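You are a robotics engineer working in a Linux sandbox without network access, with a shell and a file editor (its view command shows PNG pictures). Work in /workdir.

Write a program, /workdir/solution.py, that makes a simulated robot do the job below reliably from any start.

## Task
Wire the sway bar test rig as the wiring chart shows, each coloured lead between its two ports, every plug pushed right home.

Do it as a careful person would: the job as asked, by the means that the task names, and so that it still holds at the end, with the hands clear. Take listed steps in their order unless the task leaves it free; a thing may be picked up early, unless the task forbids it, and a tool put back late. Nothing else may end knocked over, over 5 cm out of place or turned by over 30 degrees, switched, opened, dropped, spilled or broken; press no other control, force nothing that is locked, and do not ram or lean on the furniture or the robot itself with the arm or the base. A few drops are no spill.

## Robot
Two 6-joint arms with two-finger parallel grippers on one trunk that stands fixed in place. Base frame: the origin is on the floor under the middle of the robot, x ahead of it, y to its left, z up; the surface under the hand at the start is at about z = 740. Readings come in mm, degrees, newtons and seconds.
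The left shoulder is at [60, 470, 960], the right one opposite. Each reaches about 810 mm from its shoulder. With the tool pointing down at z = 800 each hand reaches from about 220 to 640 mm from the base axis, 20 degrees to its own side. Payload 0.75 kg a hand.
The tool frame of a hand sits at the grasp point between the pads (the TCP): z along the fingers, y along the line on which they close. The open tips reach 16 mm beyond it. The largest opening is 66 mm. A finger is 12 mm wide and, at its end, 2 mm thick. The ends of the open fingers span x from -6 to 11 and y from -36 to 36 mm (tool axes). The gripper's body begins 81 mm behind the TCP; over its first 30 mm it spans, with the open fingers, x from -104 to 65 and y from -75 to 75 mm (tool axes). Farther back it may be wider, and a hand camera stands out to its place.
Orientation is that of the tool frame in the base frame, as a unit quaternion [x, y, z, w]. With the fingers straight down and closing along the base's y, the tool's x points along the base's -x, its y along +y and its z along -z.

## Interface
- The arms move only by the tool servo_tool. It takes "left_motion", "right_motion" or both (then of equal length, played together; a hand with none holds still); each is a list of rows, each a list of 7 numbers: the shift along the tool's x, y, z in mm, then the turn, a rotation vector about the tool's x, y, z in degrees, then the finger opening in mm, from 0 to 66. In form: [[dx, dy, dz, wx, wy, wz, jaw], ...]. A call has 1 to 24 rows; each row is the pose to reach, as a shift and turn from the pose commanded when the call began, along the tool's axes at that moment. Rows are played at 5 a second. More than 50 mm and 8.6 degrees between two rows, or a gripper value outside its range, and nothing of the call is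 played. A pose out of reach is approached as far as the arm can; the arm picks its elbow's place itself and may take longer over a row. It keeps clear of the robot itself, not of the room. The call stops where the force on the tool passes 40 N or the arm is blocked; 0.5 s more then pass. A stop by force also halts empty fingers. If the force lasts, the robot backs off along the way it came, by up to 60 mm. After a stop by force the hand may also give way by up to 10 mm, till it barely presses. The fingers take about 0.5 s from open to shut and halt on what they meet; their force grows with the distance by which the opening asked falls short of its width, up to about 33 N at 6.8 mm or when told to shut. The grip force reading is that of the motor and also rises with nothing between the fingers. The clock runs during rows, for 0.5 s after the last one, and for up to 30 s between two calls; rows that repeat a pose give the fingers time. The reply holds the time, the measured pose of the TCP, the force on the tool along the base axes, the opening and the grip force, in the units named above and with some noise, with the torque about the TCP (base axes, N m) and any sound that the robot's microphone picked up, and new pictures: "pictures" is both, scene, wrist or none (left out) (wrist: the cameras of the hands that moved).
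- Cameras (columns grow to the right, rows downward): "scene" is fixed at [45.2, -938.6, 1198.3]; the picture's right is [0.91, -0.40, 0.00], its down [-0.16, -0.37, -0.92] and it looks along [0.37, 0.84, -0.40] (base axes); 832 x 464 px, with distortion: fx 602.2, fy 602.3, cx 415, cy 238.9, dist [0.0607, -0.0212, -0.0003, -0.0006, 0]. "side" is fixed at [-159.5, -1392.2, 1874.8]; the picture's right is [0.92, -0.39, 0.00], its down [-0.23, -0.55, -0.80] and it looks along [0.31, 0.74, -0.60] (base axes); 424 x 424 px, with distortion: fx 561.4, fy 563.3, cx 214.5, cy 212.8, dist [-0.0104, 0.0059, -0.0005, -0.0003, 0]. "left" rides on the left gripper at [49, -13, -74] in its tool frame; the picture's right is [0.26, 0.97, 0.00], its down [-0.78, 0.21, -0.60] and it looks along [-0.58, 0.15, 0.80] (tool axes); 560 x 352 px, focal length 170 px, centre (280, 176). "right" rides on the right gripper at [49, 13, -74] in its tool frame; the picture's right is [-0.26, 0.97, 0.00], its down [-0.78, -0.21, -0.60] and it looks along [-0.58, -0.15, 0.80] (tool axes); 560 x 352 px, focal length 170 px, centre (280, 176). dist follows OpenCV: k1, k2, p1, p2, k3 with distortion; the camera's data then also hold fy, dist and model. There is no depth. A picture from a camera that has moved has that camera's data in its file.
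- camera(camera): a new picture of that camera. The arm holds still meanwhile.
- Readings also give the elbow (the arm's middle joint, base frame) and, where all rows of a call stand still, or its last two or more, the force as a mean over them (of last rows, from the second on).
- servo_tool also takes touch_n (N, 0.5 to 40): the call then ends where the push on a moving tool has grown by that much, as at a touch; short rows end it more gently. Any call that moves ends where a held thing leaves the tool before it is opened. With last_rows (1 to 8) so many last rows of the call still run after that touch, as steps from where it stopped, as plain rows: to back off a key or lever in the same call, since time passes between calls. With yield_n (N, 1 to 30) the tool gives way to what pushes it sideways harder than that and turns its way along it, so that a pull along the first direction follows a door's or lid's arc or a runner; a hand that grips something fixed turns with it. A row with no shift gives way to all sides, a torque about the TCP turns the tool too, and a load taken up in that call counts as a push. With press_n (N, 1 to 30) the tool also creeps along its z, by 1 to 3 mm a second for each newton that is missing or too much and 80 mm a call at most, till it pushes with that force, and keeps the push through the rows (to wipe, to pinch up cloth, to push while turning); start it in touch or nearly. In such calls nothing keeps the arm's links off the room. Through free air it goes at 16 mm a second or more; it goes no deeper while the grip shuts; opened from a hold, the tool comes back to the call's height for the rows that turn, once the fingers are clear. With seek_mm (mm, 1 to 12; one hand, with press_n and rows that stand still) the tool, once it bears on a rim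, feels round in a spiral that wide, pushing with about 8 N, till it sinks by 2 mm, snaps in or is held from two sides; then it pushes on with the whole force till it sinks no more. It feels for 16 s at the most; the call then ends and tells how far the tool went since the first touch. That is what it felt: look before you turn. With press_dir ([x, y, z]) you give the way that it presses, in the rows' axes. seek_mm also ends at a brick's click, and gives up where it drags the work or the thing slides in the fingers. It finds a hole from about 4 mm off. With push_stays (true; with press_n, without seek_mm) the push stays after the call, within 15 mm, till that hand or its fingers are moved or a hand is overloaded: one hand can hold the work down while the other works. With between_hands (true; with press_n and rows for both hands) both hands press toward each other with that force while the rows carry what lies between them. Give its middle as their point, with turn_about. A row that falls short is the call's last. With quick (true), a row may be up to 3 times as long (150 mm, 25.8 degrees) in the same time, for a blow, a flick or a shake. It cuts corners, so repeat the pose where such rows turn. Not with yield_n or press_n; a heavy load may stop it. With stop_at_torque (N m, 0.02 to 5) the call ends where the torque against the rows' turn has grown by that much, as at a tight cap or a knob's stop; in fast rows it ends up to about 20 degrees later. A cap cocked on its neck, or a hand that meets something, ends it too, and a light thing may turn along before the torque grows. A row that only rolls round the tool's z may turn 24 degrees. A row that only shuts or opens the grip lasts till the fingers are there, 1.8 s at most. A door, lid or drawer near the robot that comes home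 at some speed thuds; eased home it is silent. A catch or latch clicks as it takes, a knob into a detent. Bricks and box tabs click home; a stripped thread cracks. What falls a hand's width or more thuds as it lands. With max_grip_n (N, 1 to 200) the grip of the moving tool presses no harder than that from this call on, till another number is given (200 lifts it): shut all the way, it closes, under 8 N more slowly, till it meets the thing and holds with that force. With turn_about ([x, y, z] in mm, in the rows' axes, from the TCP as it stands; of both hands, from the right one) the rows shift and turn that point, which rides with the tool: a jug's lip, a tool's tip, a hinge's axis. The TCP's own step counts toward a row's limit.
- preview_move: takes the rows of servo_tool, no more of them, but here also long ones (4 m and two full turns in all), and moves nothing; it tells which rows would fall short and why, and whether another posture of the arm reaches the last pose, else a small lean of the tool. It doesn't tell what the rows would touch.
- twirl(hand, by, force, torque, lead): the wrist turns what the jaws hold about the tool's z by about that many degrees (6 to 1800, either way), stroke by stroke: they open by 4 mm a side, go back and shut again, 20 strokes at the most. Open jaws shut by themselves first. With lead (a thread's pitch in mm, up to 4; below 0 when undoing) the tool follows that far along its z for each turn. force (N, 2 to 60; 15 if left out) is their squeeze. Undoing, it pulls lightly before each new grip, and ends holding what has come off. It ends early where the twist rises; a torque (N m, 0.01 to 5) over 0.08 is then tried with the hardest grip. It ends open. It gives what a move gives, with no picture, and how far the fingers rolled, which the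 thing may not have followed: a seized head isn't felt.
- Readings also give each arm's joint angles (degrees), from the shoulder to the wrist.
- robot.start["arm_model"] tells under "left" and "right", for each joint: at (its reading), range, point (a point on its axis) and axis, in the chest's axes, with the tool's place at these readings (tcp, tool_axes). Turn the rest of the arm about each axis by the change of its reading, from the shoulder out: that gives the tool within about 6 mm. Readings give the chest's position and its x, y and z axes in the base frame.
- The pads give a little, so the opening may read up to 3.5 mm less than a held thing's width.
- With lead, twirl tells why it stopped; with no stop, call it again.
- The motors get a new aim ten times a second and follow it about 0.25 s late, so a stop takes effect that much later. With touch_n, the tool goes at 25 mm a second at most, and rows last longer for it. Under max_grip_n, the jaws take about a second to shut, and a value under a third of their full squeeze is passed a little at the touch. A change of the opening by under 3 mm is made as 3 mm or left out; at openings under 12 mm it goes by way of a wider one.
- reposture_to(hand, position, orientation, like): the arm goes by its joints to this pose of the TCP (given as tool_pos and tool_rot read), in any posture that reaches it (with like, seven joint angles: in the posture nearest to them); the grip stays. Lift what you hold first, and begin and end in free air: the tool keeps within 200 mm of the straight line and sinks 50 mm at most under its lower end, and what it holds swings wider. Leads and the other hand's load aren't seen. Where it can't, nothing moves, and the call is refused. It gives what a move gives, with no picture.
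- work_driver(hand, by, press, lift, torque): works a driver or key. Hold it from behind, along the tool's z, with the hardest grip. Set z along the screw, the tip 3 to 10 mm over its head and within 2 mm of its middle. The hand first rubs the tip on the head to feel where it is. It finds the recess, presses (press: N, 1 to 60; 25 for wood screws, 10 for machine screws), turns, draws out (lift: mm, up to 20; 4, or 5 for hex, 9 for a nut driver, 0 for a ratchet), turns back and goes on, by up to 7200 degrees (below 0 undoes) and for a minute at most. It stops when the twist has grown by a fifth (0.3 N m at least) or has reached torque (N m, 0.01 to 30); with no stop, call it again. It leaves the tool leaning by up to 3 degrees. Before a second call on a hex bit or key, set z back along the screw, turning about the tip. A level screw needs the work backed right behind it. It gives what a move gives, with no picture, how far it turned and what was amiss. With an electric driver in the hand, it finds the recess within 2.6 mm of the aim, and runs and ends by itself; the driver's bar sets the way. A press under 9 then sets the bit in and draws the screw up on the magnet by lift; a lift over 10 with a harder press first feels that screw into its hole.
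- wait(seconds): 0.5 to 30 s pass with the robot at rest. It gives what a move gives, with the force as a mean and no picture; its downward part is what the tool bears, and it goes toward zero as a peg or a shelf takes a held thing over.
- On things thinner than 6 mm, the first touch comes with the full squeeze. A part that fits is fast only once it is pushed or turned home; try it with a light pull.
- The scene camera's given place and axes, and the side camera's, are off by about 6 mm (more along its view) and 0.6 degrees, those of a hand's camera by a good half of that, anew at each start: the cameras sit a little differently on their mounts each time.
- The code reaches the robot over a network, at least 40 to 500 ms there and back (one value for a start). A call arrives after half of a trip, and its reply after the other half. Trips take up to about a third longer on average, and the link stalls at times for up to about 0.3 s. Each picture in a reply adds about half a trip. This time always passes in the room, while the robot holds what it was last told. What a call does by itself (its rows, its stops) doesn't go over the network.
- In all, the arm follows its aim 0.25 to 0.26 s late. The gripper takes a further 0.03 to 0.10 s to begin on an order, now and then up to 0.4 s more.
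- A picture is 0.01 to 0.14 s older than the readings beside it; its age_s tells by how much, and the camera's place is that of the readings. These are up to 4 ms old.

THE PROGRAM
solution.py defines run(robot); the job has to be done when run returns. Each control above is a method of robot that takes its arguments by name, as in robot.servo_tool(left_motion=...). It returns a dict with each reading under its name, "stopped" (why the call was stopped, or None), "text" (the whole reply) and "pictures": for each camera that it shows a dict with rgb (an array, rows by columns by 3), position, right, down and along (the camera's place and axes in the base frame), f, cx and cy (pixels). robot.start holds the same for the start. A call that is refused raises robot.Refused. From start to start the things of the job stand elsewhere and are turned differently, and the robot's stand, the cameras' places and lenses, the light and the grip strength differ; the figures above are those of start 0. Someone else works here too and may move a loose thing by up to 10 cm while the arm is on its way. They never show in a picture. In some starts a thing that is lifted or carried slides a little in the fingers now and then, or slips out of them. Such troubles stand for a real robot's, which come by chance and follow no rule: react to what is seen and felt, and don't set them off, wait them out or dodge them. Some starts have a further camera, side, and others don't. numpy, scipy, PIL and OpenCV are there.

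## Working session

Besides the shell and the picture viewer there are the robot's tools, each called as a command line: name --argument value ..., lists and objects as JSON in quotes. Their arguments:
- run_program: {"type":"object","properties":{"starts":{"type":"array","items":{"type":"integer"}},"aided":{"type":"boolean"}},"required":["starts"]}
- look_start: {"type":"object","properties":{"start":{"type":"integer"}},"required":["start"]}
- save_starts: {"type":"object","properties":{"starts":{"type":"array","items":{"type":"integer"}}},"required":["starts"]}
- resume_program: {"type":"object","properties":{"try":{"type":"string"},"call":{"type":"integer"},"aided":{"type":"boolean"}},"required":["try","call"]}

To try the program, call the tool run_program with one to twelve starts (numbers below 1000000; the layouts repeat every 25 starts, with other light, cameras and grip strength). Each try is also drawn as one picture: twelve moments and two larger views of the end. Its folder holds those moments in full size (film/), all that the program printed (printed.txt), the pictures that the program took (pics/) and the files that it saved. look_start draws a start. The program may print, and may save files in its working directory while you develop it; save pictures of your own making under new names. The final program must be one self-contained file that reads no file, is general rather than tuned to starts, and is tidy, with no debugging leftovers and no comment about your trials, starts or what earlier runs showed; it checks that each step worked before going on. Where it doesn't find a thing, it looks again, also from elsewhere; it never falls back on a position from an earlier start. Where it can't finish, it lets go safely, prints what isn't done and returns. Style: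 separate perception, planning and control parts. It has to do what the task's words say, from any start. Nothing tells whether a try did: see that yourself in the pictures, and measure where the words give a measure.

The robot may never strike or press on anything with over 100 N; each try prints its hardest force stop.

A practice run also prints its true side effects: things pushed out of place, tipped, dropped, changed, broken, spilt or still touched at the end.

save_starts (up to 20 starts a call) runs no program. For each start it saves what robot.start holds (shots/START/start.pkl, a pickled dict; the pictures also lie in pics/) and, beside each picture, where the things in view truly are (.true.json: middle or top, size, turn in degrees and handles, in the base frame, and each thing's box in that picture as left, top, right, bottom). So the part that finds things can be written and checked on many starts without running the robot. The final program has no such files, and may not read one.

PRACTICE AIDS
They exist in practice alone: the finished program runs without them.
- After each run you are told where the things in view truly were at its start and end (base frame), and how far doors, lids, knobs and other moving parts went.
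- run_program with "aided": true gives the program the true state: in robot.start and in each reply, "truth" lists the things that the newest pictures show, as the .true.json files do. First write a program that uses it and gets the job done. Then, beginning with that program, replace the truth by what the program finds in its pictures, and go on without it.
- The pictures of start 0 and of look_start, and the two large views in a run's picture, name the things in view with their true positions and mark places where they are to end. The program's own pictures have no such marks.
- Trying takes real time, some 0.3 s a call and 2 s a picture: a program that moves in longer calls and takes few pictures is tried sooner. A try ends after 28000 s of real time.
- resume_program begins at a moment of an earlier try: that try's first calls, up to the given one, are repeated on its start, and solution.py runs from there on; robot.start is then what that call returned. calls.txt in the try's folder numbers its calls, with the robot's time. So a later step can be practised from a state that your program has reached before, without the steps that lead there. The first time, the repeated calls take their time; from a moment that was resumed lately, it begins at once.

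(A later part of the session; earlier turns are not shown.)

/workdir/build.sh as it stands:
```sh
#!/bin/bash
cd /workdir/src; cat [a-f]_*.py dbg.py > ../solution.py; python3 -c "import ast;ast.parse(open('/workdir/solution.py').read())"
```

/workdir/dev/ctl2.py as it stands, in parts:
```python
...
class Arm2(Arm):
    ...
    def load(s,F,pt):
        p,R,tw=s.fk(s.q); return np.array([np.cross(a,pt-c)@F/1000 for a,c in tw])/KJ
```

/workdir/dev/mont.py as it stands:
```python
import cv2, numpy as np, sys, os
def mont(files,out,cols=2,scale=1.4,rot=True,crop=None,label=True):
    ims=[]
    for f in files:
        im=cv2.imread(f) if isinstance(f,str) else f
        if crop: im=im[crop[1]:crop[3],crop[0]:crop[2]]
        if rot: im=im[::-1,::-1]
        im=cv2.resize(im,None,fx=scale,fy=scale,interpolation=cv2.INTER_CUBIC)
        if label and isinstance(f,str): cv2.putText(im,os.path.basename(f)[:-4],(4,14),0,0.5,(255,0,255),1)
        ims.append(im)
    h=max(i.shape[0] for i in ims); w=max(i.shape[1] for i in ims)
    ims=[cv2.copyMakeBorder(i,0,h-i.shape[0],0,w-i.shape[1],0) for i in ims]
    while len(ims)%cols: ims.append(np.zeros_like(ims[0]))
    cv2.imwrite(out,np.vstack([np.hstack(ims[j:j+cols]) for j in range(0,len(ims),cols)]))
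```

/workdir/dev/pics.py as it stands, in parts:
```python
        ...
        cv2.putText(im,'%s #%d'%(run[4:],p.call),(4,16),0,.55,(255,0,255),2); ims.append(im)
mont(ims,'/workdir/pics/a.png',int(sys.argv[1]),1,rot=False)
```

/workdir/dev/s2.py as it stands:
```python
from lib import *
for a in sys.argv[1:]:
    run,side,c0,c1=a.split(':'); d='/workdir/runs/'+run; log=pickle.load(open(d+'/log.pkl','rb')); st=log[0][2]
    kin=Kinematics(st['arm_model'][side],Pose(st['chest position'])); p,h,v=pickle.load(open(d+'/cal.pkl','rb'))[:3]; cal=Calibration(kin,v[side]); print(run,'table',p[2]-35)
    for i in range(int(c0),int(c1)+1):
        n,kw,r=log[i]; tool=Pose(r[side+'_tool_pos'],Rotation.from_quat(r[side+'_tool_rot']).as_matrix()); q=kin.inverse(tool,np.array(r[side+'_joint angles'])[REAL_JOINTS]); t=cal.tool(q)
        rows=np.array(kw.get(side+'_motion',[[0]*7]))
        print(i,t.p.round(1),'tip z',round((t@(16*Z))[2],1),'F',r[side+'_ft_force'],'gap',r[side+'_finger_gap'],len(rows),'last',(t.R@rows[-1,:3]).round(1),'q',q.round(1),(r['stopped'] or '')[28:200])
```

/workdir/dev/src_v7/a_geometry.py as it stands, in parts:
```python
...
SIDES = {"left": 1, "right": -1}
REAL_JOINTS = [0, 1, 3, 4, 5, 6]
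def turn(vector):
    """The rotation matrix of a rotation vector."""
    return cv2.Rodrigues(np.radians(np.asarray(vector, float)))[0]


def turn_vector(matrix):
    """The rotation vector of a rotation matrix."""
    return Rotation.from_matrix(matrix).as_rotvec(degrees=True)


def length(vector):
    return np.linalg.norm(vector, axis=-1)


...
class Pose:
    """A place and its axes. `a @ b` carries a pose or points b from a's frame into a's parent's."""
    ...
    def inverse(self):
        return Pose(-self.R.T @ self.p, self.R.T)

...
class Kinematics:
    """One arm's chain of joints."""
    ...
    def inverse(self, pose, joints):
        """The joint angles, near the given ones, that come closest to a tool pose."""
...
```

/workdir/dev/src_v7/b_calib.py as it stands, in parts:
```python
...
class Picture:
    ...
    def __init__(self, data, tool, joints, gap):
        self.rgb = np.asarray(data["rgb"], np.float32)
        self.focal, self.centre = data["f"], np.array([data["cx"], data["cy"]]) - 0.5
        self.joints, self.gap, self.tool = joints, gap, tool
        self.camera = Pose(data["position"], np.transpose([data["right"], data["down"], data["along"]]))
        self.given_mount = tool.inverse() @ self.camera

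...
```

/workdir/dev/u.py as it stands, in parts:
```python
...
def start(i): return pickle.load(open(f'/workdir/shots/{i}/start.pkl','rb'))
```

```bash
cd /workdir; uniq -c runs/031_start17/printed.txt | cut -c1-110; cat > dev/rawpics.py <<'P'
import sys,glob,os,json,cv2,numpy as np
from mont import mont
# usage: rawpics.py run cols scale [call,call… | list]
run=sys.argv[1]; F={int(os.path.basename(f).split('_')[0]):f for f in glob.glob('/workdir/runs/%s/pics/*.png'%run) if '/000_' not in f}
if sys.argv[2]=='list':
    lo,hi=map(int,sys.argv[3:5])
    print(' '.join('%d%s%s'%(k,F[k].split('_')[-1][0],str(np.round(json.load(open(F[k][:-3]+'json'))['position']).astype(int).tolist()).replace(' ','')) for k in sorted(F) if lo<=k<=hi))
else:
    ims=[]
    for c in map(int,sys.argv[4].split(',')):
        k=max(k for k in F if k<=c); im=cv2.imread(F[k])[::-1,::-1][40:345,70:490]; s=float(sys.argv[3]); im=cv2.resize(im,None,fx=s,fy=s,interpolation=cv2.INTER_CUBIC); cv2.putText(im,'#%d'%k,(4,16),0,.55,(255,0,255),2); ims.append(im)
    mont(ims,'/workdir/pics/a.png',int(sys.argv[2]),1,rot=False)
P
cd dev; cat ../runs/031_start17/pics/005_left.json | head -c 400; echo; python3 rawpics.py 031_start17 list 60 620
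```

```text
      9 Looking again, since the fingers came down on something.
      1 Looking again, since there is no plug in the socket.
      1 Looking again, since the yellow plug does not show from close by.
     37 Looking again, since the fingers came down on something.
      1 Looking again, since the red plug does not show from close by.
     27 Looking again, since the fingers came down on something.
      2 Looking again, since the arm was stopped on its way.
      1 Looking again, since the plug is held back by its cord.
      1 Looking again, since the fingers came down on something.
      1 Not done: the red plug is missing from port 1 from the left.
      1 Not done: the yellow plug is missing from port 2 from the left.
      1 Not done: the red plug is not pushed right home in port 3 from the left.
      1 Not done: the white plug is not pushed right home in port 4 from the left.
      1 Not done: the yellow plug is missing from port 7 from the left.
      1 Not done: the white plug is not pushed right home in port 9 from the left.
{"position": [312.1, 46.5, 910.8], "right": [-0.1611, 0.9658, -0.2035], "down": [0.0377, 0.212, 0.9766], "along": [0.9862, 0.1497, -0.0706], "f": 169.7, "cx": 280.0, "cy": 176.0, "age_s": 0.034}
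60r[454,-116,1055] 63r[340,-411,944] 65r[430,-412,943] 68r[430,-233,944] 70r[342,-233,946] 73r[342,-64,946] 76r[435,-67,946] 80l[421,55,947] 82l[332,54,946] 85l[332,226,946] 87l[423,227,946] 90l[370,187,930] 92l[346,188,946] 95l[356,141,853] 108l[279,194,927] 111l[307,270,946] 113l[395,273,941] 115l[396,100,942] 118l[306,97,946] 121r[318,-19,947] 124r[413,-22,946] 126r[408,-189,944] 129r[317,-188,946] 131r[317,-366,945] 133r[407,-368,944] 137l[393,72,927] 139l[357,68,846] 170l[468,62,989] 173l[399,106,980] 175l[423,131,980] 177l[396,112,900] 189l[430,127,979] 191l[391,112,895] 203l[468,66,981] 205l[453,118,985] 208l[409,136,980] 210l[351,113,994] 212l[356,104,905] 224l[466,65,981] 226l[445,121,984] 228l[343,120,993] 231l[330,76,904] 242l[467,64,982] 245l[468,115,976] 247l[456,81,972] 249l[380,78,987] 252r[397,-215,929] 255r[351,-216,943] 257r[359,-229,848] 272r[311,-194,930] 275l[394,-7,962] 277l[395,20,891] 288r[423,-28,931] 290r[399,-7,850] 314r[475,-215,932] 317l[394,-5,965] 319l[433,136,973] 322l[401,107,889] 333l[463,67,973] 335l[448,132,975] 337l[415,141,974] 339l[404,109,890] 351l[465,68,973] 353l[456,128,975] 355l[409,145,973] 357l[343,133,986] 360l[386,102,890] 371l[465,69,973] 373l[449,131,974] 375l[397,111,890] 387l[465,68,972] 390r[372,32,911] 392r[408,-29,850] 421l[432,18,966] 424r[474,-214,931] 426r[448,-153,930] 428r[421,-132,848] 455r[476,-170,931] 457r[452,-98,931] 459r[371,-152,925] 461r[303,-183,942] 463r[293,-204,859] 475r[295,-185,929] 477r[475,-216,928] 479r[474,-168,930] 482l[431,19,966] 495r[416,-176,930] 497r[376,-195,850] 528r[476,-170,932] 530r[404,-117,925] 532r[389,-111,849] 563r[413,1,910] 565r[359,-345,928] 567r[346,-344,943] 569r[337,-339,859] 587r[296,-360,929] 589r[384,-270,931] 591r[348,-279,850] 620r[474,-341,931]
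```

```bash
cd /workdir/dev; python3 rawpics.py 031_start17 3 1.15 85,108,137,173,177,191,210,228,249
```

```text
(no output)
```

View /workdir/pics/a.png

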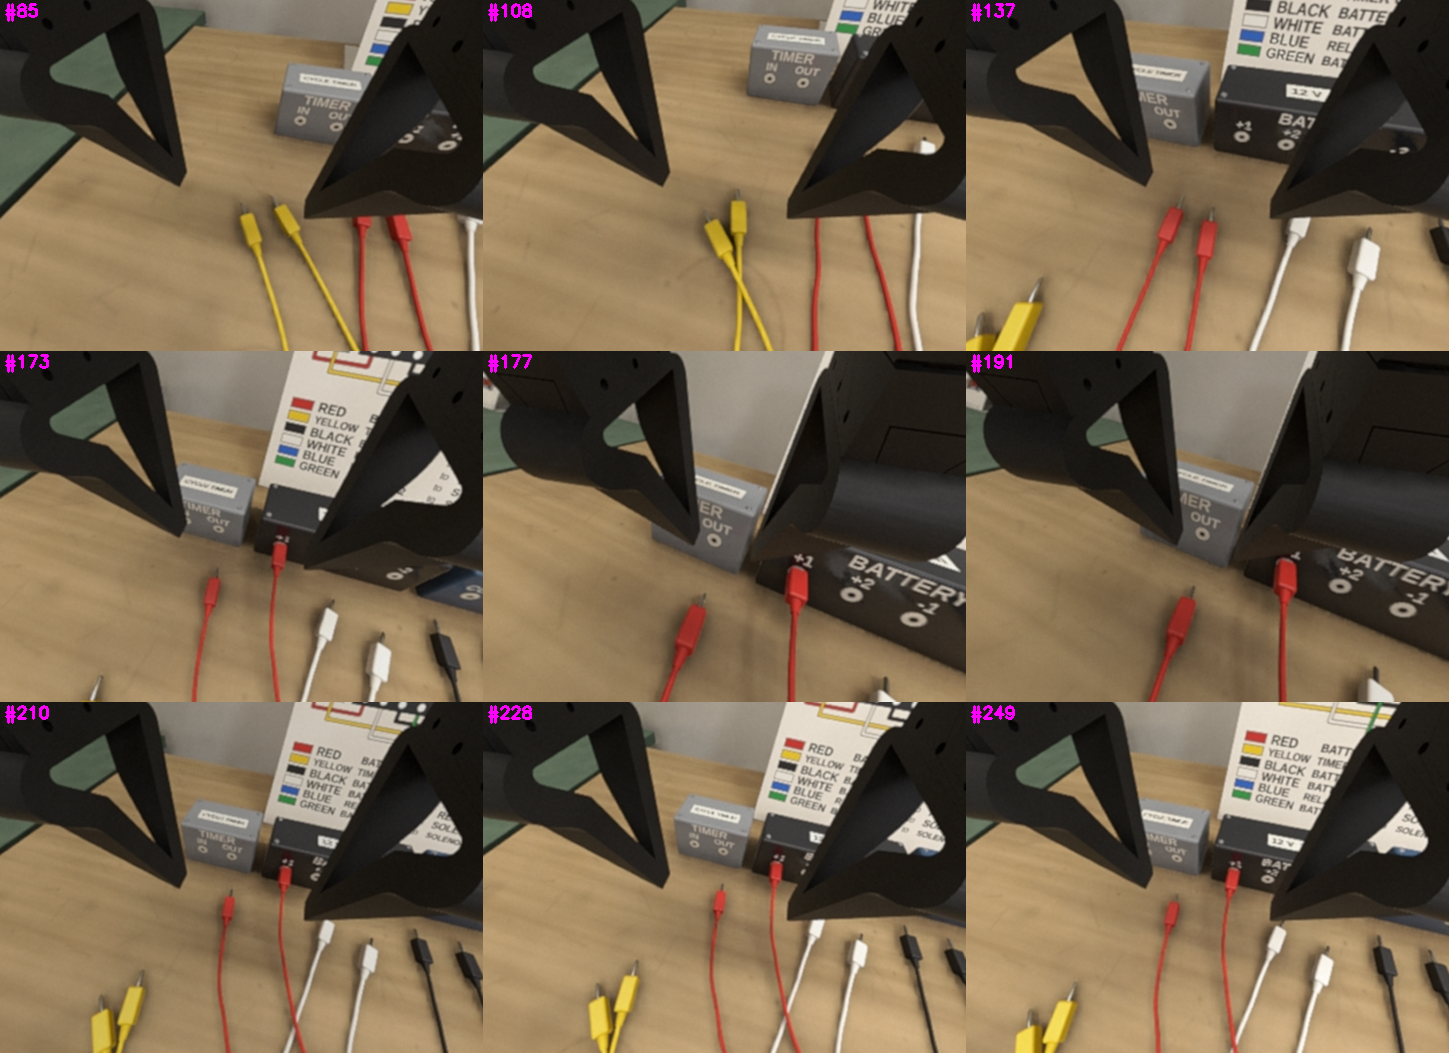

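```bash
cd /workdir; sed -n 137,178p runs/031_start17/calls.txt | awk '{printf "%s:%s%s ", $1,$2,($4=="servo_tool"?"":$4)}'; echo; cat dev/mkresume.py | head -40; python3 - <<'P'
import pickle,glob,re,collections
c=collections.Counter()
for d in glob.glob('/workdir/runs/0[23]*/log.pkl'):
    for n,kw,r in pickle.load(open(d,'rb')):
        for l in r.get('text','').split('\n'):
            if not re.match(r'(left|right)_|clock|chest',l): c[re.sub(r'-?\d+(\.\d+)?','#',l)[:150]]+=1
for k,v in c.most_common(40): print(v,k)
P
```

```text
137:301.5 138:303.5 139:305.4 140:306.4 141:310.9 142:311.9 143:315.9 144:316.8 145:320.8 146:321.8 147:323.9 148:324.8 149:325.8 150:326.8 151:327.8 152:328.8 153:330.2 154:331.6 155:334.1 156:336.8 157:337.7 158:341.7 159:342.7 160:344.6 161:345.6 162:346.7 163:347.8 164:348.8 165:349.9 166:351.2 167:352.6 168:355.2 169:357.9 170:358.9 171:362.9 172:364.0 173:369.6 174:370.6 175:373.6 176:374.6 177:377.2 178:378.2 
# mkresume.py STEPS RUN:CALL[:sockets not filled] ... : builds a solution.py that skips prepare() when resumed at these moments
import pickle,sys,glob,subprocess
import numpy as np
subprocess.run('/workdir/build.sh')
tol=lambda x:{k:tol(a) for k,a in x.items()} if isinstance(x,dict) else np.asarray(x).tolist()
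T=[]
for a in sys.argv[2:]:
    run,call,*less=a.split(':'); call=int(call); d='/workdir/runs/'+run; log=pickle.load(open(d+'/log.pkl','rb')); st=log[0][2]; p,h,v=pickle.load(open(d+'/cal.pkl','rb'))[:3]
    filled=sorted({int(l.split()[2]) for l in open(d+'/dbg.txt') if l.split()[1:2]==['seated'] and int(l.split()[0])<=call}-set(map(int,less)))
    print(run,call,filled)
    T.append(dict(q=tol(log[call][2]['left_joint angles'])+tol(log[call][2]['right_joint angles']),model=tol(st['arm_model']),cp=tol(st['chest position']),ca=tol(st['chest axes']),p=tol(p),h=float(h),v=tol(v),filled=filled))
open('/workdir/solution.py','a').write(f'''
_T={T!r}
MOST_STEPS={sys.argv[1]}
_init=Job.__init__
def _i(self,robot):
    q=np.r_[robot.start["left_joint angles"],robot.start["right_joint angles"]]; t=self._t=min(_T,key=lambda t:length(q-t["q"]))
    robot.start=dict(robot.start,arm_model=t["model"]); robot.start.setdefault("chest position",t["cp"]); robot.start.setdefault("chest axes",t["ca"]); _init(self,robot)
def _prep(self):
    b=self.bench; t=self._t; b.rig=lying(t["p"],t["h"])
    b.wiring=['red','yellow','red','white','black','green','yellow','black','white','blue','green','blue']
    b.filled={{s:Seat(True,True,True) for s in t["filled"]}}
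    for a in self.arms:
        a.calibration=Calibration(a.kinematics,np.array(t["v"][a.side])); a._reset_command(); a.command=a.joints
    self.busy=min(self.arms,key=lambda a:a.tool.p[2]); dbg_cal(self)
Job.__init__=_i; Job.prepare=_prep
''')
25751 right joints allow a turn about the tool's z of: [#, #]
14333 left joints allow a turn about the tool's z of: [#, #]
4232 stops so far: #, the hardest at # N
728 heard: snap
520 stops so far: #
19 stopped in row # (right hand): the force on the tool passed its limit at # N (the readings are from after the stop); the commanded pose is now the mea
8 stopped in row # (right hand): the force on the tool changed by as much as was asked; the commanded pose now lies on the row's line, as far along as t
6 stopped in row # (right hand): the arm was blocked; the commanded pose is now the measured one
3 left hand out of reach, approached as far as the arm can: row # (row #: the arm would meet the robot's body; short by # mm and # degrees)
3 heard: pop
2 stopped in row # (left hand): the force on the tool changed by as much as was asked; the commanded pose now lies on the row's line, as far along as th
2 stopped in row # (left hand): the force on the tool passed its limit at # N (the readings are from after the stop); the commanded pose is now the meas
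2 heard: thud
1 stopped in row # (right hand): the held thing left the tool; the commanded pose is now the measured one
```

```bash
cd /workdir; cat > solution.py <<'P'
def run(robot):
    keep = lambda t: ' | '.join(l for l in t.split('\n') if not l.startswith(('right_', 'chest', 'right joints', 'left_elbow', 'left_torque')))[:700]
    print(robot.start.get('stopped'), keep(robot.start['text']))
    r = robot.servo_tool(left_motion=[[0, 0, 0, 0, 0, 0, robot.start['left_finger_gap'] if robot.start['left_finger_gap'] > 18 else 0]] * 3)
    print(r['left_tool_pos'], r['left_ft_force'])
P
sed -n 160,172p runs/031_start17/calls.txt; grep -v servo_tool runs/031_start17/calls.txt | head
```

```text
160 344.6 s servo_tool
161 345.6 s servo_tool
162 346.7 s servo_tool
163 347.8 s servo_tool
164 348.8 s servo_tool
165 349.9 s servo_tool
166 351.2 s servo_tool
167 352.6 s servo_tool
168 355.2 s servo_tool
169 357.9 s servo_tool
170 358.9 s servo_tool
171 362.9 s servo_tool
172 364.0 s servo_tool
```

resume_program --try "031_start17" --call 167

```text
start 17: the program ran to its end; ended at 354 s after 1 calls; force stops 0; side effects: none; picture: runs/032_start17/film.png
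truly, at the start (base frame, mm): red test lead middle [314.0, 104.0, 743.0]; red plug middle [446.0, 122.0, 747.0], turned -94.0 degrees; red plug middle [442.0, 87.0, 747.0], turned -87.0 degrees; yellow test lead middle [301.0, 146.0, 745.0]; yellow plug middle [400.0, 235.0, 747.0], turned -59.0 degrees; yellow plug middle [418.0, 201.0, 747.0], turned -51.0 degrees; black test lead middle [357.0, -137.0, 743.0]; black plug middle [487.0, -115.0, 747.0], turned -93.0 degrees; black plug middle [485.0, -171.0, 747.0], turned -93.0 degrees; white test lead middle [345.0, 20.0, 743.0]; white plug middle [478.0, 8.0, 747.0], turned -108.0 degrees; white plug middle [459.0, -44.0, 747.0], turned -111.0 degrees; blue test lead middle [270.0, -356.0, 743.0]; blue plug middle [401.0, -360.0, 747.0], turned -99.0 degrees; blue plug middle [390.0, -414.0, 747.0], turned -107.0 degrees; green test lead middle [307.0, -270.0, 743.0]
truly, at the end (base frame, mm): red test lead middle [380.0, 75.0, 751.0]; red plug middle [476.0, 140.0, 747.0], turned -83.0 degrees; red plug middle [528.0, 75.0, 776.0], turned -89.0 degrees; yellow test lead middle [224.0, 159.0, 743.0]; yellow plug middle [351.0, 203.0, 747.0], turned -77.0 degrees; yellow plug middle [328.0, 218.0, 748.0], turned -47.0 degrees; black test lead middle [357.0, -137.0, 743.0]; black plug middle [487.0, -115.0, 747.0], turned -93.0 degrees; black plug middle [485.0, -171.0, 747.0], turned -93.0 degrees; white test lead middle [345.0, 20.0, 743.0]; white plug middle [478.0, 8.0, 747.0], turned -108.0 degrees; white plug middle [459.0, -44.0, 747.0], turned -110.0 degrees; blue test lead middle [270.0, -356.0, 743.0]; blue plug middle [401.0, -360.0, 747.0], turned -99.0 degrees; blue plug middle [390.0, -414.0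, 747.0], turned -107.0 degrees; green test lead middle [307.0, -270.0, 743.0]
None clock: 352.6 | left_tool_pos: [470.0, 119.5, 847.9] | left_tool_rot: [-0.094, 0.968, -0.081, 0.217] | left_ft_force: [2.1, -1.7, -2.1] | left_mean force: [1.43, -1.05, -2.47] | left_finger_gap: 33.8 | left_grasp_force: 0.1 | left_joint angles: [45.4, 31.1, 0.0, 91.0, -22.5, 36.5, 72.1] | left joints allow a turn about the tool's z of: [240.0, -100.0]
[470.1, 119.3, 848.4] [1.7, -1.0, -2.0]
```

```bash
cd /workdir; ./build.sh; echo "MOST_STEPS=4" >> solution.py
```

```text
(no output)
```

run_program --starts '[17,22]'

```text
start 17: the program ran to its end; ended at 328 s after 157 calls; force stops 1, the hardest at 40 N; side effects: none; picture: runs/033_start17/film.png
truly, at the start (base frame, mm): red test lead middle [314.0, 104.0, 743.0]; red plug middle [446.0, 122.0, 747.0], turned -94.0 degrees; red plug middle [442.0, 87.0, 747.0], turned -87.0 degrees; yellow test lead middle [301.0, 146.0, 745.0]; yellow plug middle [400.0, 235.0, 747.0], turned -59.0 degrees; yellow plug middle [418.0, 201.0, 747.0], turned -51.0 degrees; black test lead middle [357.0, -137.0, 743.0]; black plug middle [487.0, -115.0, 747.0], turned -93.0 degrees; black plug middle [485.0, -171.0, 747.0], turned -93.0 degrees; white test lead middle [345.0, 20.0, 743.0]; white plug middle [478.0, 8.0, 747.0], turned -108.0 degrees; white plug middle [459.0, -44.0, 747.0], turned -111.0 degrees; blue test lead middle [270.0, -356.0, 743.0]; blue plug middle [401.0, -360.0, 747.0], turned -99.0 degrees; blue plug middle [390.0, -414.0, 747.0], turned -107.0 degrees; green test lead middle [307.0, -270.0, 743.0]
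truly, at the end (base frame, mm): red test lead middle [379.0, 76.0, 751.0]; red plug middle [476.0, 139.0, 747.0], turned -84.0 degrees; red plug middle [528.0, 75.0, 776.0], turned -90.0 degrees; yellow test lead middle [225.0, 159.0, 743.0]; yellow plug middle [351.0, 206.0, 747.0], turned -76.0 degrees; yellow plug middle [327.0, 222.0, 748.0], turned -45.0 degrees; black test lead middle [357.0, -137.0, 743.0]; black plug middle [487.0, -115.0, 747.0], turned -93.0 degrees; black plug middle [485.0, -171.0, 747.0], turned -93.0 degrees; white test lead middle [345.0, 20.0, 743.0]; white plug middle [478.0, 8.0, 747.0], turned -108.0 degrees; white plug middle [459.0, -44.0, 747.0], turned -110.0 degrees; blue test lead middle [270.0, -356.0, 743.0]; blue plug middle [401.0, -360.0, 747.0], turned -99.0 degrees; blue plug middle [390.0, -414.0, 747.0], turned -107.0 degrees; green test lead middle [307.0, -270.0, 743.0]
Looking again, since the arm was stopped on its way.
Looking again, since the fingers came down on something.
Not done: the red plug is missing from port 1 from the left.
Not done: the yellow plug is missing from port 2 from the left.
Not done: the red plug is not pushed right home in port 3 from the left.
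Not done: the white plug is missing from port 4 from the left.
Not done: the black plug is missing from port 5 from the left.
Not done: the green plug is missing from port 6 from the left.
Not done: the yellow plug is missing from port 7 from the left.
Not done: the black plug is missing from port 8 from the left.
Not done: the white plug is missing from port 9 from the left.
Not done: the blue plug is missing from port 10 from the left.
Not done: the green plug is missing from port 11 from the left.
Not done: the blue plug is missing from port 12 from the left.
calls 158 clock 328.0 real 272 setbacks 2

start 22: the program ran to its end; ended at 171 s after 73 calls; force stops 0; side effects: none; picture: runs/033_start22/film.png
truly, at the start (base frame, mm): red test lead middle [342.0, 299.0, 744.0]; red plug middle [485.0, 301.0, 747.0], turned -96.0 degrees; red plug middle [449.0, 238.0, 747.0], turned -97.0 degrees; yellow test lead middle [339.0, 331.0, 745.0]; yellow plug middle [455.0, 403.0, 747.0], turned -68.0 degrees; yellow plug middle [465.0, 351.0, 747.0], turned -65.0 degrees; black test lead middle [382.0, 16.0, 743.0]; black plug middle [491.0, 90.0, 747.0], turned -68.0 degrees; black plug middle [512.0, 38.0, 747.0], turned -68.0 degrees; white test lead middle [309.0, 188.0, 743.0]; white plug middle [442.0, 194.0, 747.0], turned -99.0 degrees; white plug middle [432.0, 139.0, 747.0], turned -99.0 degrees; blue test lead middle [292.0, -123.0, 745.0]; blue plug middle [416.0, -170.0, 747.0], turned -125.0 degrees; blue plug middle [386.0, -219.0, 747.0], turned -121.0 degrees; green test lead middle [350.0, -140.0, 743.0]
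truly, at the end (base frame, mm): red test lead middle [342.0, 299.0, 744.0]; red plug middle [485.0, 301.0, 747.0], turned -96.0 degrees; red plug middle [449.0, 238.0, 747.0], turned -97.0 degrees; yellow test lead middle [339.0, 331.0, 745.0]; yellow plug middle [455.0, 403.0, 747.0], turned -68.0 degrees; yellow plug middle [465.0, 351.0, 747.0], turned -65.0 degrees; black test lead middle [382.0, 16.0, 743.0]; black plug middle [491.0, 90.0, 747.0], turned -68.0 degrees; black plug middle [512.0, 38.0, 747.0], turned -68.0 degrees; white test lead middle [309.0, 188.0, 743.0]; white plug middle [442.0, 194.0, 747.0], turned -99.0 degrees; white plug middle [432.0, 139.0, 747.0], turned -99.0 degrees; blue test lead middle [292.0, -123.0, 745.0]; blue plug middle [416.0, -170.0, 747.0], turned -125.0 degrees; blue plug middle [386.0, -219.0, 747.0], turned -121.0 degrees; green test lead middle [350.0, -140.0, 743.0]
Not done: no lead is wired, since the rig was not found.
calls 74 clock 171.3 real 127 setbacks 0
```

```bash
cd /workdir/dev; ./b3.sh 033_start17 | cut -c1-250; python3 s2.py 033_start17:left:112:150 | cut -c1-230; head -20 ../runs/033_start22/dbg.txt
```

```text
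== 033_start17
68 survey [(red, [437, 128], -3, 0.96), (yellow, [390, 240], 32, 0.92), (yellow, [409, 207], 39, 0.92), (blue,
70 l yellow [409.3 207.4] LAYOUT left 0.08 h39 mv-1.3 t0.94 al-4. c0.00 g12.9 spot [314.8 217.4 744.8] 0.00
107 survey [(blue, [401, -354], -8, 0.99), (green, [432, -225], 9, 0.99), (green, [436, -281], 6, 0.99), (blue
110 l red [433.9 94.1] 2 0.59 h4 mv-0.8 t0.94 al-4. c0.00 g12.9 T p12:16,0,-0S s2:28? STOP40 N SETBACK the arm was stopped on its way s2:21
144 l red [464.3 147.4] 0 0.04 h7 mv1.7 t0.95 al-4. c0.00 SETBACK the fingers came down on something
033_start17 table 736.7561089144709
112 [425.2  94.2 787.6] tip z 772.5 F [-0.2, 0.9, 2.0] gap 29.6 1 last [0. 0. 0.] q [ 51.5  39.7  85.5 -19.2  42.8  70.2] 
113 [424.1  94.3 769. ] tip z 753.9 F [-0.6, 0.6, 2.8] gap 25.8 2 last [ -2.6  -0.7 -19. ] q [ 51.5  41.9  85.5 -19.6  41.   71.1] 
114 [424.   94.1 759.5] tip z 744.4 F [-0.2, 0.7, 1.9] gap 25.8 1 last [ 0.1  0.9 -9.9] q [ 51.4  42.9  85.5 -19.9  39.8  71.5] 
115 [424.   93.7 755.2] tip z 740.1 F [-0.8, -0.1, 1.3] gap 25.8 1 last [ 0.5 -0.5 -3.6] q [ 51.7  43.5  85.5 -21.1  39.4  72.8] 
116 [426.5  91.5 755.2] tip z 740.2 F [-1.3, 2.3, 1.6] gap 25.8 1 last [ 6.5 -2.1  1.3] q [ 51.6  43.8  85.2 -21.4  38.9  73.1] 
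117 [427.9  90.9 755. ] tip z 740.0 F [-3.2, 2.0, 2.4] gap 12.9 3 last [0. 0. 0.] q [ 51.5  43.8  85.1 -21.4  38.6  73.2] 
118 [479.   82.6 804.8] tip z 789.7 F [-4.0, 4.5, 0.8] gap 12.9 9 last [ 51.4 -18.9  52.1] q [ 47.3  44.8  71.5 -15.   48.6  58.6] 
119 [478.6  81.6 781.6] tip z 766.6 F [1.2, -0.7, 1.2] gap 12.9 3 last [ -3.7   2.8 -27.9] q [ 47.6  47.2  72.  -16.6  45.8  60.6] 
120 [483.1  81.8 781.4] tip z 766.4 F [-4.1, 3.9, 1.3] gap 12.9 1 last [ 9.4 -0.4  4.2] q [ 47.2  47.8  70.8 -16.4  46.4  59.8] 
121 [487.2  82.1 781.7] tip z 766.7 F [-3.4, 3.4, -0.2] gap 12.9 1 last [ 4.1 -0.   0.1] q [ 46.9  48.3  69.8 -16.1  46.8  59. ] 
122 [491.8  82.7 782. ] tip z 766.9 F [-4.4, 4.2, 0.7] gap 12.9 1 last [4.9 0.2 1. ] q [ 46.4  48.8  68.6 -15.6  47.2  58.2] 
123 [477.8  80.8 780.2] tip z 765.2 F [4.4, -6.0, -2.4] gap 12.9 3 last [-15.2  -4.9  11.8] q [ 47.8  47.3  72.1 -16.9  45.6  60.6] 
124 [485.2  82.9 783. ] tip z 767.9 F [-4.7, 5.2, 1.1] gap 12.9 1 last [  7.    4.9 -11.4] q [ 46.9  47.6  70.9 -16.1  46.   59.4] 
125 [488.5  82.5 782.9] tip z 767.9 F [-5.0, 4.2, -0.2] gap 12.9 1 last [4.5 0.3 0.3] q [ 46.7  48.1  69.8 -16.   46.6  58.9] 
126 [492.9  82.1 783.1] tip z 768.1 F [-1.4, 1.5, 0.4] gap 12.9 1 last [4.2 0.1 0.2] q [ 46.5  48.8  68.5 -16.1  47.2  58.3] 
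127 [495.   82.3 782.9] tip z 767.9 F [-3.8, 4.8, 0.5] gap 12.9 1 last [ 2.2 -0.1 -0.2] q [ 46.3  49.   68.  -15.8  47.3  57.8] 
128 [496.9  82.6 782.2] tip z 767.2 F [-5.1, 4.5, 1.1] gap 12.9 1 last [2.3 0.1 0.1] q [ 46.   49.3  67.6 -15.2  47.3  57.4] 
129 [498.9  82.6 782.7] tip z 767.7 F [-5.2, 4.4, 1.3] gap 12.9 1 last [2.6 0.3 0.2] q [ 46.   49.4  67.3 -15.8  47.3  57.5] 
130 [499.2  82.  783. ] tip z 768.0 F [-7.3, 6.4, 2.7] gap 12.9 1 last [ 1.3 -0.5 -0.2] q [ 45.9  49.7  66.5 -15.4  48.1  57.2] 
131 [506.6  82.  782.6] tip z 767.7 F [0.8, -5.7, 4.1] gap 12.9 10 last [11.   9.1  4.1] q [ 45.4  50.4  65.4 -15.4  47.7  56.9] 
132 [512.8  83.1 783.3] tip z 768.4 F [-7.4, 1.4, -2.8] gap 12.9 10 last [20.   9.2  4.4] q [ 44.8  51.   64.2 -15.1  48.   54.9] 
133 [514.5  83.3 782.8] tip z 767.8 F [-15.5, 6.4, -0.2] gap 12.9 9 last [11.4  3.9  1.7] q [ 44.6  51.6  62.8 -14.4  49.1  54.2] 
134 [514.2  82.3 782.6] tip z 767.6 F [-2.1, 1.8, 4.5] gap 12.9 2 last [-30.2 -24.   -3.1] q [ 44.7  51.8  62.5 -14.3  49.4  54.2] 
135 [514.1  82.3 782.7] tip z 767.6 F [-1.7, 0.7, 1.2] gap 12.9 1 last [-0.3 -1.1 -0.3] q [ 44.7  51.7  62.6 -14.2  49.2  54.3] 
136 [513.9  82.6 782.8] tip z 767.8 F [-2.5, 2.8, -0.7] gap 21.7 3 last [0. 0. 0.] q [ 44.7  51.7  62.5 -14.2  49.5  54.2] 
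137 [502.6  82.4 846.9] tip z 831.9 F [0.4, 0.5, -2.8] gap 21.7 6 last [-11.4 -10.7  76.6] q [ 45.6  44.6  63.2 -12.8  56.2  52.6] 
138 [517.3  81.8 862.5] tip z 846.5 F [-7.5, 6.2, 1.1] gap 66.1 6 last [  8.1   4.7 -16.4] q [39.9 62.9 22.3  3.7 89.7 39.6] 
139 [518.1  81.5 881.1] tip z 865.1 F [-15.8, 13.9, 1.7] gap 66.1 1 last [0. 0. 0.] q [39.9 60.9 22.8  3.6 89.9 39.5] 
140 [514.6  83.8 875.4] tip z 859.4 F [6.5, -6.6, -0.5] gap 66.1 8 last [-70.   42.8  12.2] q [39.9 61.3 23.1  3.8 90.7 39.5] : the force on the tool passed its limit at 40 N (the readings are from after the stop); the commanded p
141 [515.   80.7 858.7] tip z 842.8 F [5.1, -3.0, -0.4] gap 66.1 3 last [ -2.9   1.4 -30. ] q [40.3 62.  24.9  3.1 88.1 40.1] 
142 [514.   81.4 856.8] tip z 840.8 F [4.3, -4.4, 0.5] gap 66.1 1 last [0. 0. 0.] q [40.3 62.1 25.1  3.2 88.2 40.2] 
143 [485.1 141.  864.7] tip z 848.7 F [6.1, -5.0, -0.5] gap 66.1 6 last [-28.9  60.9  17. ] q [37.5 40.4 65.   3.3 69.2 37.3] 
144 [485.3 140.8 864.9] tip z 848.9 F [6.0, -4.3, -1.3] gap 66.1 1 last [0. 0. 0.] q [37.5 40.3 65.1  3.3 69.  37.3] 
145 [460.7 144.1 806.3] tip z 791.4 F [0.3, 0.1, 1.3] gap 30.0 8 last [ -4.   15.3 -79.1] q [ 44.9  34.9  90.9 -21.   39.1  68.6] 
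146 [460.7 144.2 806.1] tip z 791.2 F [-0.7, 0.7, 2.1] gap 30.0 1 last [0. 0. 0.] q [ 44.9  34.9  90.9 -21.   39.1  68.6] 
147 [462.9 142.3 786.7] tip z 771.8 F [-3.2, 2.4, 0.8] gap 25.8 2 last [  5.1  -3.5 -16.2] q [ 44.8  37.7  90.  -21.7  37.7  69.8] 
148 [463.1 142.  786.8] tip z 771.9 F [-3.4, 3.2, 1.1] gap 25.8 1 last [-0.6 -0.4 -0.3] q [ 44.8  37.7  90.  -21.8  37.5  69.9] 
149 [463.2 141.5 784.2] tip z 769.3 F [-2.3, 1.6, 1.4] gap 25.8 1 last [-1.3  0.7 -3.6] q [ 44.8  38.   90.1 -21.9  37.   69.5] 
150 [460.9 141.9 770.5] tip z 755.5 F [-2.6, 2.5, 0.6] gap 25.8 1 last [ -0.5   0.3 -13.2] q [ 44.7  39.6  89.8 -21.4  36.4  70.7] 
15 rings [('r', 8), ('r', 8), ('r', 8)] {'right': 24} [ 544.8 -114.   774.7] 0.30
29 rings [('l', 10), ('l', 11), ('r', 8), ('r', 8), ('r', 8), ('r', 8), ('r', 8)] {'left': 0, 'right': 40} [ 536.7 -100.9  775.2] 1.50
43 rings [('l', 10), ('l', 11), ('l', 12), ('l', 12), ('l', 11), ('r', 8), ('r', 8), ('r', 8), ('r', 8), ('r', 8), ('r', 8), ('r', 8), ('r', 8)] {'left': 0, 'right': 64} [534.  -97.9 775.3] 1.79
57 rings [('l', 10), ('l', 11), ('l', 12), ('l', 12), ('l', 11), ('l', 11), ('l', 12), ('l', 12), ('r', 8), ('r', 8), ('r', 8), ('r', 8), ('r', 8), ('r', 8), ('r', 8), ('r', 8), ('r', 8)] {'left': 5, 'right': 71} [525.1 -80.5 778.8] 2.52
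71 rings [('l', 10), ('l', 11), ('l', 12), ('l', 12), ('l', 11), ('l', 11), ('l', 12), ('l', 12), ('l', 9), ('l', 9), ('l', 8), ('r', 8), ('r', 8), ('r', 8), ('r', 8), ('r', 8), ('r', 8), ('r', 8), ('r', 8), ('r', 8), ('r', 8), ('r', 8)] {'left': 5, 'right': 88} [526.9 -88.2 774.1] 2.73
```

```bash
cd /workdir/dev; cat > s3.py <<'P'
from lib import *
run,side,c0,c1=sys.argv[1].split(':'); d='/workdir/runs/'+run; log=pickle.load(open(d+'/log.pkl','rb')); st=log[0][2]
kin=Kinematics(st['arm_model'][side],Pose(st['chest position'])); p,h,v=pickle.load(open(d+'/cal.pkl','rb'))[:3]; print(v[side]); print(st['arm_model'][side]['range'])
def rd(r): return Pose(r[side+'_tool_pos'],Rotation.from_quat(r[side+'_tool_rot']).as_matrix())
cmd=rd(st); q=np.array(st[side+'_joint angles'])[REAL_JOINTS]
for i,(n,kw,r) in enumerate(log):
    if side+'_motion' in kw:
        row=kw[side+'_motion'][-1]; cmd=cmd@Pose(row[:3],turn(row[3:6]))
        if r['stopped']: cmd=rd(r)
        qr=np.array(r[side+'_joint angles'])[REAL_JOINTS]; qc=kin.inverse(cmd,qr)
        if int(c0)<=i<=int(c1): print(i,'cmd',cmd.p.round(1),'read-cmd',(rd(r).p-cmd.p).round(1),turn_vector(rd(r).R@cmd.R.T).round(1),'q',qr,'qc',qc.round(1),'wristdist',round(length(cmd@(-200*Z)-kin.points[1])))
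P
python3 s3.py 033_start17:left:133:150 | cut -c1-230
```

```text
[ 0.44  2.39 -0.5  -4.27  3.22  0.81 -0.26  0.84 -0.39 -2.13 -0.22 -6.01 -1.58 -0.67]
[[-175.0, 175.0], [-104.0, 70.0], [0.0, 0.0], [2.0, 178.0], [-175.0, 175.0], [-105.0, 126.0], [-175.0, 175.0]]
133 cmd [546.   97.6 794.1] read-cmd [-29.8 -24.9  -5.7] [-0.   1.9 -2.8] q [ 44.7  51.6  62.8 -14.4  49.2  54.3] qc [ 41.3  51.8  61.8 -16.1  48.6  54.5] wristdist 548
134 cmd [517.3  71.7 792. ] read-cmd [-1.4 -0.1 -3.8] [0.3 0.6 0.1] q [ 44.7  51.7  62.6 -14.3  49.3  54.2] qc [ 44.6  51.2  62.9 -14.7  48.8  54.3] wristdist 545
135 cmd [517.   70.6 791.8] read-cmd [-1.2  1.  -3.5] [0.1 0.5 0.2] q [ 44.7  51.7  62.6 -14.2  49.3  54.2] qc [ 44.7  51.4  62.6 -14.6  49.1  54.2] wristdist 546
136 cmd [517.   70.6 791.8] read-cmd [-1.4  1.3 -3.4] [0.2 0.6 0.2] q [ 44.7  51.7  62.6 -14.2  49.5  54.3] qc [ 44.7  51.4  62.6 -14.6  49.1  54.2] wristdist 546
137 cmd [504.5  66.6 868.8] read-cmd [ -1.6   4.2 -16.7] [1.1 1.4 0.5] q [ 45.6  44.6  63.3 -12.8  56.1  52.5] qc [ 45.8  43.1  63.  -13.   56.   52.4] wristdist 545
138 cmd [517.6  70.4 855.8] read-cmd [ 2.5 -2.5 14.1] [-1.2 -1.   0.1] q [39.9 62.9 22.3  3.7 89.7 39.6] qc [40.  63.8 23.2  3.5 89.5 39.5] wristdist 603
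139 cmd [517.6  70.4 855.8] read-cmd [ 3.  -2.8 32.9] [-2.  -2.1 -0. ] q [39.9 60.9 22.8  3.7 89.9 39.6] qc [40.  63.8 23.2  3.5 89.5 39.5] wristdist 603
140 cmd [517.2  69.9 882.7] read-cmd [0. 0. 0.] [0. 0. 0.] q [39.9 61.2 23.3  3.8 90.6 39.5] qc [39.9 61.3 23.1  3.8 90.7 39.5] wristdist 603
141 cmd [514.3  68.5 852.7] read-cmd [ 3.4 -1.6 13.2] [-1.2 -1.4  0.2] q [40.3 62.  24.9  3.2 88.2 40.2] qc [40.4 63.8 23.7  3.1 89.3 40.1] wristdist 602
142 cmd [514.3  68.5 852.7] read-cmd [ 2.4 -0.9 11.2] [-1.  -1.   0.3] q [40.3 62.  25.3  3.2 88.2 40.2] qc [40.4 63.8 23.7  3.1 89.3 40.1] wristdist 602
143 cmd [486.1 130.5 866.5] read-cmd [ 2.1 -2.4  5. ] [-0.4 -0.6 -0. ] q [37.5 40.4 65.1  3.3 69.1 37.3] qc [37.4 40.6 65.6  3.4 69.2 37.2] wristdist 539
144 cmd [486.1 130.5 866.5] read-cmd [ 2.3 -2.5  5.2] [-0.5 -0.7 -0. ] q [37.5 40.3 65.2  3.3 69.  37.3] qc [37.4 40.6 65.6  3.4 69.2 37.2] wristdist 539
145 cmd [457.3 140.4 791.8] read-cmd [ 3.6 -5.7 18.6] [-1.3 -1.7 -0.3] q [ 44.9  34.9  90.8 -21.1  39.3  68.6] qc [ 44.6  36.9  91.  -20.6  39.1  68.3] wristdist 465
146 cmd [457.3 140.4 791.8] read-cmd [ 3.6 -5.6 18.4] [-1.3 -1.7 -0.3] q [ 44.9  35.   90.8 -21.1  39.2  68.6] qc [ 44.6  36.9  91.  -20.6  39.1  68.3] wristdist 465
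147 cmd [462.  136.  775.7] read-cmd [ 1.4 -2.9 15.2] [-0.7 -1.1 -0.1] q [ 44.8  37.7  90.1 -21.7  37.6  69.8] qc [ 44.6  39.6  89.7 -21.5  37.3  69.6] wristdist 469
148 cmd [461.4 135.6 775.4] read-cmd [ 2.3 -2.7 15.6] [-0.8 -1.4  0.2] q [ 44.8  37.7  90.1 -21.8  37.5  69.8] qc [ 44.6  39.6  89.7 -21.1  37.3  69. ] wristdist 469
149 cmd [460.  136.1 771.8] read-cmd [ 3.8 -3.7 16.7] [-1.1 -1.9 -0.1] q [ 44.8  38.   90.  -21.8  37.1  69.5] qc [ 44.6  40.   89.6 -20.7  37.5  68.6] wristdist 469
150 cmd [459.2 135.7 758.6] read-cmd [ 2.7 -2.8 16.3] [-0.8 -1.3 -0.1] q [ 44.8  39.6  89.9 -21.6  36.3  70.9] qc [ 44.6  41.6  89.4 -20.9  36.2  70.4] wristdist 470
```

```bash
cd /workdir/dev; cat > s4.py <<'P'
from lib import *
allv=[]; 
for d in sorted(glob.glob('/workdir/runs/02[89]*')+glob.glob('/workdir/runs/030*')):
    log=pickle.load(open(d+'/log.pkl','rb')); st=log[0][2]; out=[]
    for side in SIDES:
        kin=Kinematics(st['arm_model'][side],Pose(st['chest position']))
        def rd(r): return Pose(r[side+'_tool_pos'],Rotation.from_quat(r[side+'_tool_rot']).as_matrix())
        cmd=rd(st); segs=[[]]; el=[]; ins=[]; prev=None
        for i,(n,kw,r) in enumerate(log):
            if side+'_motion' in kw:
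                row=kw[side+'_motion'][-1]; cmd=cmd@Pose(row[:3],turn(row[3:6]))
                if r['stopped'] or 'out of reach' in r['text']: cmd=rd(r); segs.append([])
                q=r[side+'_joint angles']
                if kw.get('pictures'):
                    e=rd(r).p-cmd.p; el.append((q[3],q[1],length(rd(r).p-prev)))
                    if abs(r[side+'_finger_gap']-30)<2: segs[-1].append(e[2])
                    allv.append([*e,q[3],q[1],el[-1][2],length(r[side+'_ft_force'])])
                elif r[side+'_finger_gap']<20: ins.append((q[3],q[1]))
                prev=rd(r).p
        el=np.array(el); ins=np.array(ins)
        out.append('%s hover dz %s look el>%.0f sh<%.0f drift %.0f; hold el>%.0f sh<%.0f'%(side[0],[round(np.median(s)) for s in segs if s],el[:,0].min(),el[:,1].max(),el[:,2].max(),ins[:,0].min(),ins[:,1].max()))
    print(d[-12:],' | '.join(out))
A=np.array(allv); print(np.percentile(A,[0,0.5,5,50,95,99.5,100],axis=0).round(1))
for lo,hi in ((0,28),(28,35),(35,45),(45,60),(60,180)): m=(A[:,3]>=lo)&(A[:,3]<hi); print(lo,hi,m.sum(),np.percentile(A[m,6],[50,95,100]).round(0))
P
python3 s4.py | cut -c1-200
```

```text
028_start100 l hover dz [5] look el>18 sh<66 drift 6; hold el>39 sh<66 | r hover dz [5] look el>39 sh<56 drift 1; hold el>39 sh<64
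028_start102 l hover dz [6, 0] look el>35 sh<56 drift 2; hold el>43 sh<64 | r hover dz [4] look el>22 sh<65 drift 2; hold el>43 sh<62
028_start103 l hover dz [4] look el>37 sh<56 drift 1; hold el>42 sh<64 | r hover dz [4] look el>25 sh<63 drift 1; hold el>45 sh<62
028_start104 l hover dz [6] look el>21 sh<64 drift 1; hold el>44 sh<64 | r hover dz [3] look el>29 sh<61 drift 2; hold el>46 sh<60
028_start105 l hover dz [5] look el>22 sh<64 drift 3; hold el>46 sh<60 | r hover dz [4] look el>30 sh<61 drift 2; hold el>45 sh<60
028_start106 l hover dz [5] look el>17 sh<67 drift 3; hold el>36 sh<65 | r hover dz [5, 3, 3] look el>36 sh<57 drift 1; hold el>40 sh<63
028_start107 l hover dz [4] look el>19 sh<65 drift 3; hold el>42 sh<65 | r hover dz [4] look el>25 sh<63 drift 2; hold el>40 sh<63
028_start108 l hover dz [5] look el>19 sh<66 drift 2; hold el>42 sh<65 | r hover dz [4] look el>40 sh<56 drift 1; hold el>43 sh<62
028_start109 l hover dz [5] look el>25 sh<63 drift 1; hold el>39 sh<66 | r hover dz [4, 2] look el>28 sh<63 drift 1; hold el>37 sh<64
028_start110 l hover dz [7] look el>24 sh<63 drift 2; hold el>44 sh<63 | r hover dz [4] look el>20 sh<65 drift 1; hold el>45 sh<62
028_start111 l hover dz [7] look el>27 sh<62 drift 2; hold el>45 sh<63 | r hover dz [5] look el>19 sh<67 drift 1; hold el>41 sh<63
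028_start126 l hover dz [4] look el>28 sh<61 drift 1; hold el>55 sh<58 | r hover dz [4] look el>26 sh<63 drift 1; hold el>44 sh<61
029_start125 l hover dz [7] look el>17 sh<67 drift 9; hold el>39 sh<66 | r hover dz [5] look el>38 sh<57 drift 1; hold el>41 sh<63
029_start127 l hover dz [5, -2] look el>37 sh<58 drift 1; hold el>57 sh<55 | r hover dz [5] look el>21 sh<66 drift 1; hold el>41 sh<63
029_start128 l hover dz [7] look el>35 sh<58 drift 1; hold el>51 sh<59 | r hover dz [5, 6] look el>32 sh<60 drift 1; hold el>40 sh<65
029_start129 l hover dz [6] look el>23 sh<63 drift 1; hold el>49 sh<59 | r hover dz [4] look el>29 sh<64 drift 1; hold el>34 sh<66
029_start130 l hover dz [6] look el>16 sh<68 drift 1; hold el>45 sh<61 | r hover dz [4] look el>28 sh<64 drift 1; hold el>35 sh<65
029_start131 l hover dz [6] look el>20 sh<66 drift 2; hold el>59 sh<54 | r hover dz [4] look el>22 sh<63 drift 2; hold el>39 sh<65
029_start132 l hover dz [4] look el>20 sh<66 drift 3; hold el>54 sh<58 | r hover dz [4, 6, 7] look el>25 sh<63 drift 1; hold el>40 sh<65
029_start133 l hover dz [5] look el>18 sh<66 drift 2; hold el>46 sh<63 | r hover dz [5] look el>38 sh<56 drift 1; hold el>44 sh<61
029_start134 l hover dz [5] look el>19 sh<66 drift 1; hold el>47 sh<64 | r hover dz [5, 5] look el>25 sh<63 drift 1; hold el>24 sh<70
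029_start135 l hover dz [7] look el>24 sh<63 drift 1; hold el>56 sh<55 | r hover dz [4] look el>18 sh<66 drift 1; hold el>45 sh<61
029_start136 l hover dz [6] look el>17 sh<68 drift 2; hold el>49 sh<59 | r hover dz [4] look el>21 sh<66 drift 2; hold el>43 sh<62
029_start151 l hover dz [3] look el>22 sh<64 drift 1; hold el>57 sh<55 | r hover dz [5] look el>26 sh<63 drift 1; hold el>43 sh<62
030_start150 l hover dz [6] look el>20 sh<65 drift 3; hold el>38 sh<66 | r hover dz [4] look el>38 sh<61 drift 1; hold el>42 sh<65
030_start152 l hover dz [6] look el>37 sh<61 drift 1; hold el>39 sh<65 | r hover dz [5] look el>26 sh<63 drift 1; hold el>45 sh<63
030_start153 l hover dz [4] look el>38 sh<55 drift 1; hold el>57 sh<56 | r hover dz [5, 4] look el>28 sh<62 drift 1; hold el>40 sh<65
030_start154 l hover dz [4] look el>25 sh<63 drift 4; hold el>48 sh<60 | r hover dz [5] look el>30 sh<61 drift 1; hold el>47 sh<60
030_start155 l hover dz [6] look el>17 sh<68 drift 5; hold el>47 sh<61 | r hover dz [3, -1, 7] look el>25 sh<64 drift 7; hold el>44 sh<62
030_start156 l hover dz [7] look el>16 sh<67 drift 1; hold el>40 sh<63 | r hover dz [4, 3] look el>36 sh<59 drift 1; hold el>37 sh<65
030_start157 l hover dz [4] look el>15 sh<67 drift 2; hold el>55 sh<56 | r hover dz [3] look el>25 sh<64 drift 1; hold el>42 sh<62
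030_start158 l hover dz [5] look el>17 sh<66 drift 2; hold el>47 sh<63 | r hover dz [4] look el>40 sh<62 drift 1; hold el>41 sh<66
030_start159 l hover dz [6] look el>22 sh<64 drift 1; hold el>45 sh<64 | r hover dz [4, 6] look el>31 sh<60 drift 3; hold el>24 sh<70
030_start160 l hover dz [5] look el>22 sh<64 drift 1; hold el>56 sh<55 | r hover dz [4] look el>20 sh<65 drift 2; hold el>38 sh<66
030_start161 l hover dz [7] look el>33 sh<59 drift 1; hold el>48 sh<59 | r hover dz [4] look el>16 sh<68 drift 1; hold el>41 sh<63
030_start176 l hover dz [6] look el>37 sh<55 drift 1; hold el>56 sh<55 | r hover dz [4] look el>25 sh<64 drift 2; hold el>42 sh<64
[[ -6.5 -11.2 -26.5  15.3  -1.9   0.    0.2]
 [ -4.7  -5.  -17.4  19.7   3.4   0.    0.9]
 [ -3.   -3.3 -11.5  37.2  12.3   0.1   1.5]
 [ -0.3  -0.3   0.8  82.4  35.8   0.2   4.9]
 [  3.    2.8   5.5 121.5  57.2   0.7   8.6]
 [  4.6   4.6   7.6 130.5  65.7   2.4  10.1]
 [  6.3   5.6  10.8 136.1  68.    8.7  12.2]]
0 28 92 [ 7.  9. 10.]
28 35 78 [ 9. 10. 11.]
35 45 339 [ 8. 10. 12.]
45 60 564 [ 7.  9. 12.]
60 180 3072 [4. 7. 9.]
```

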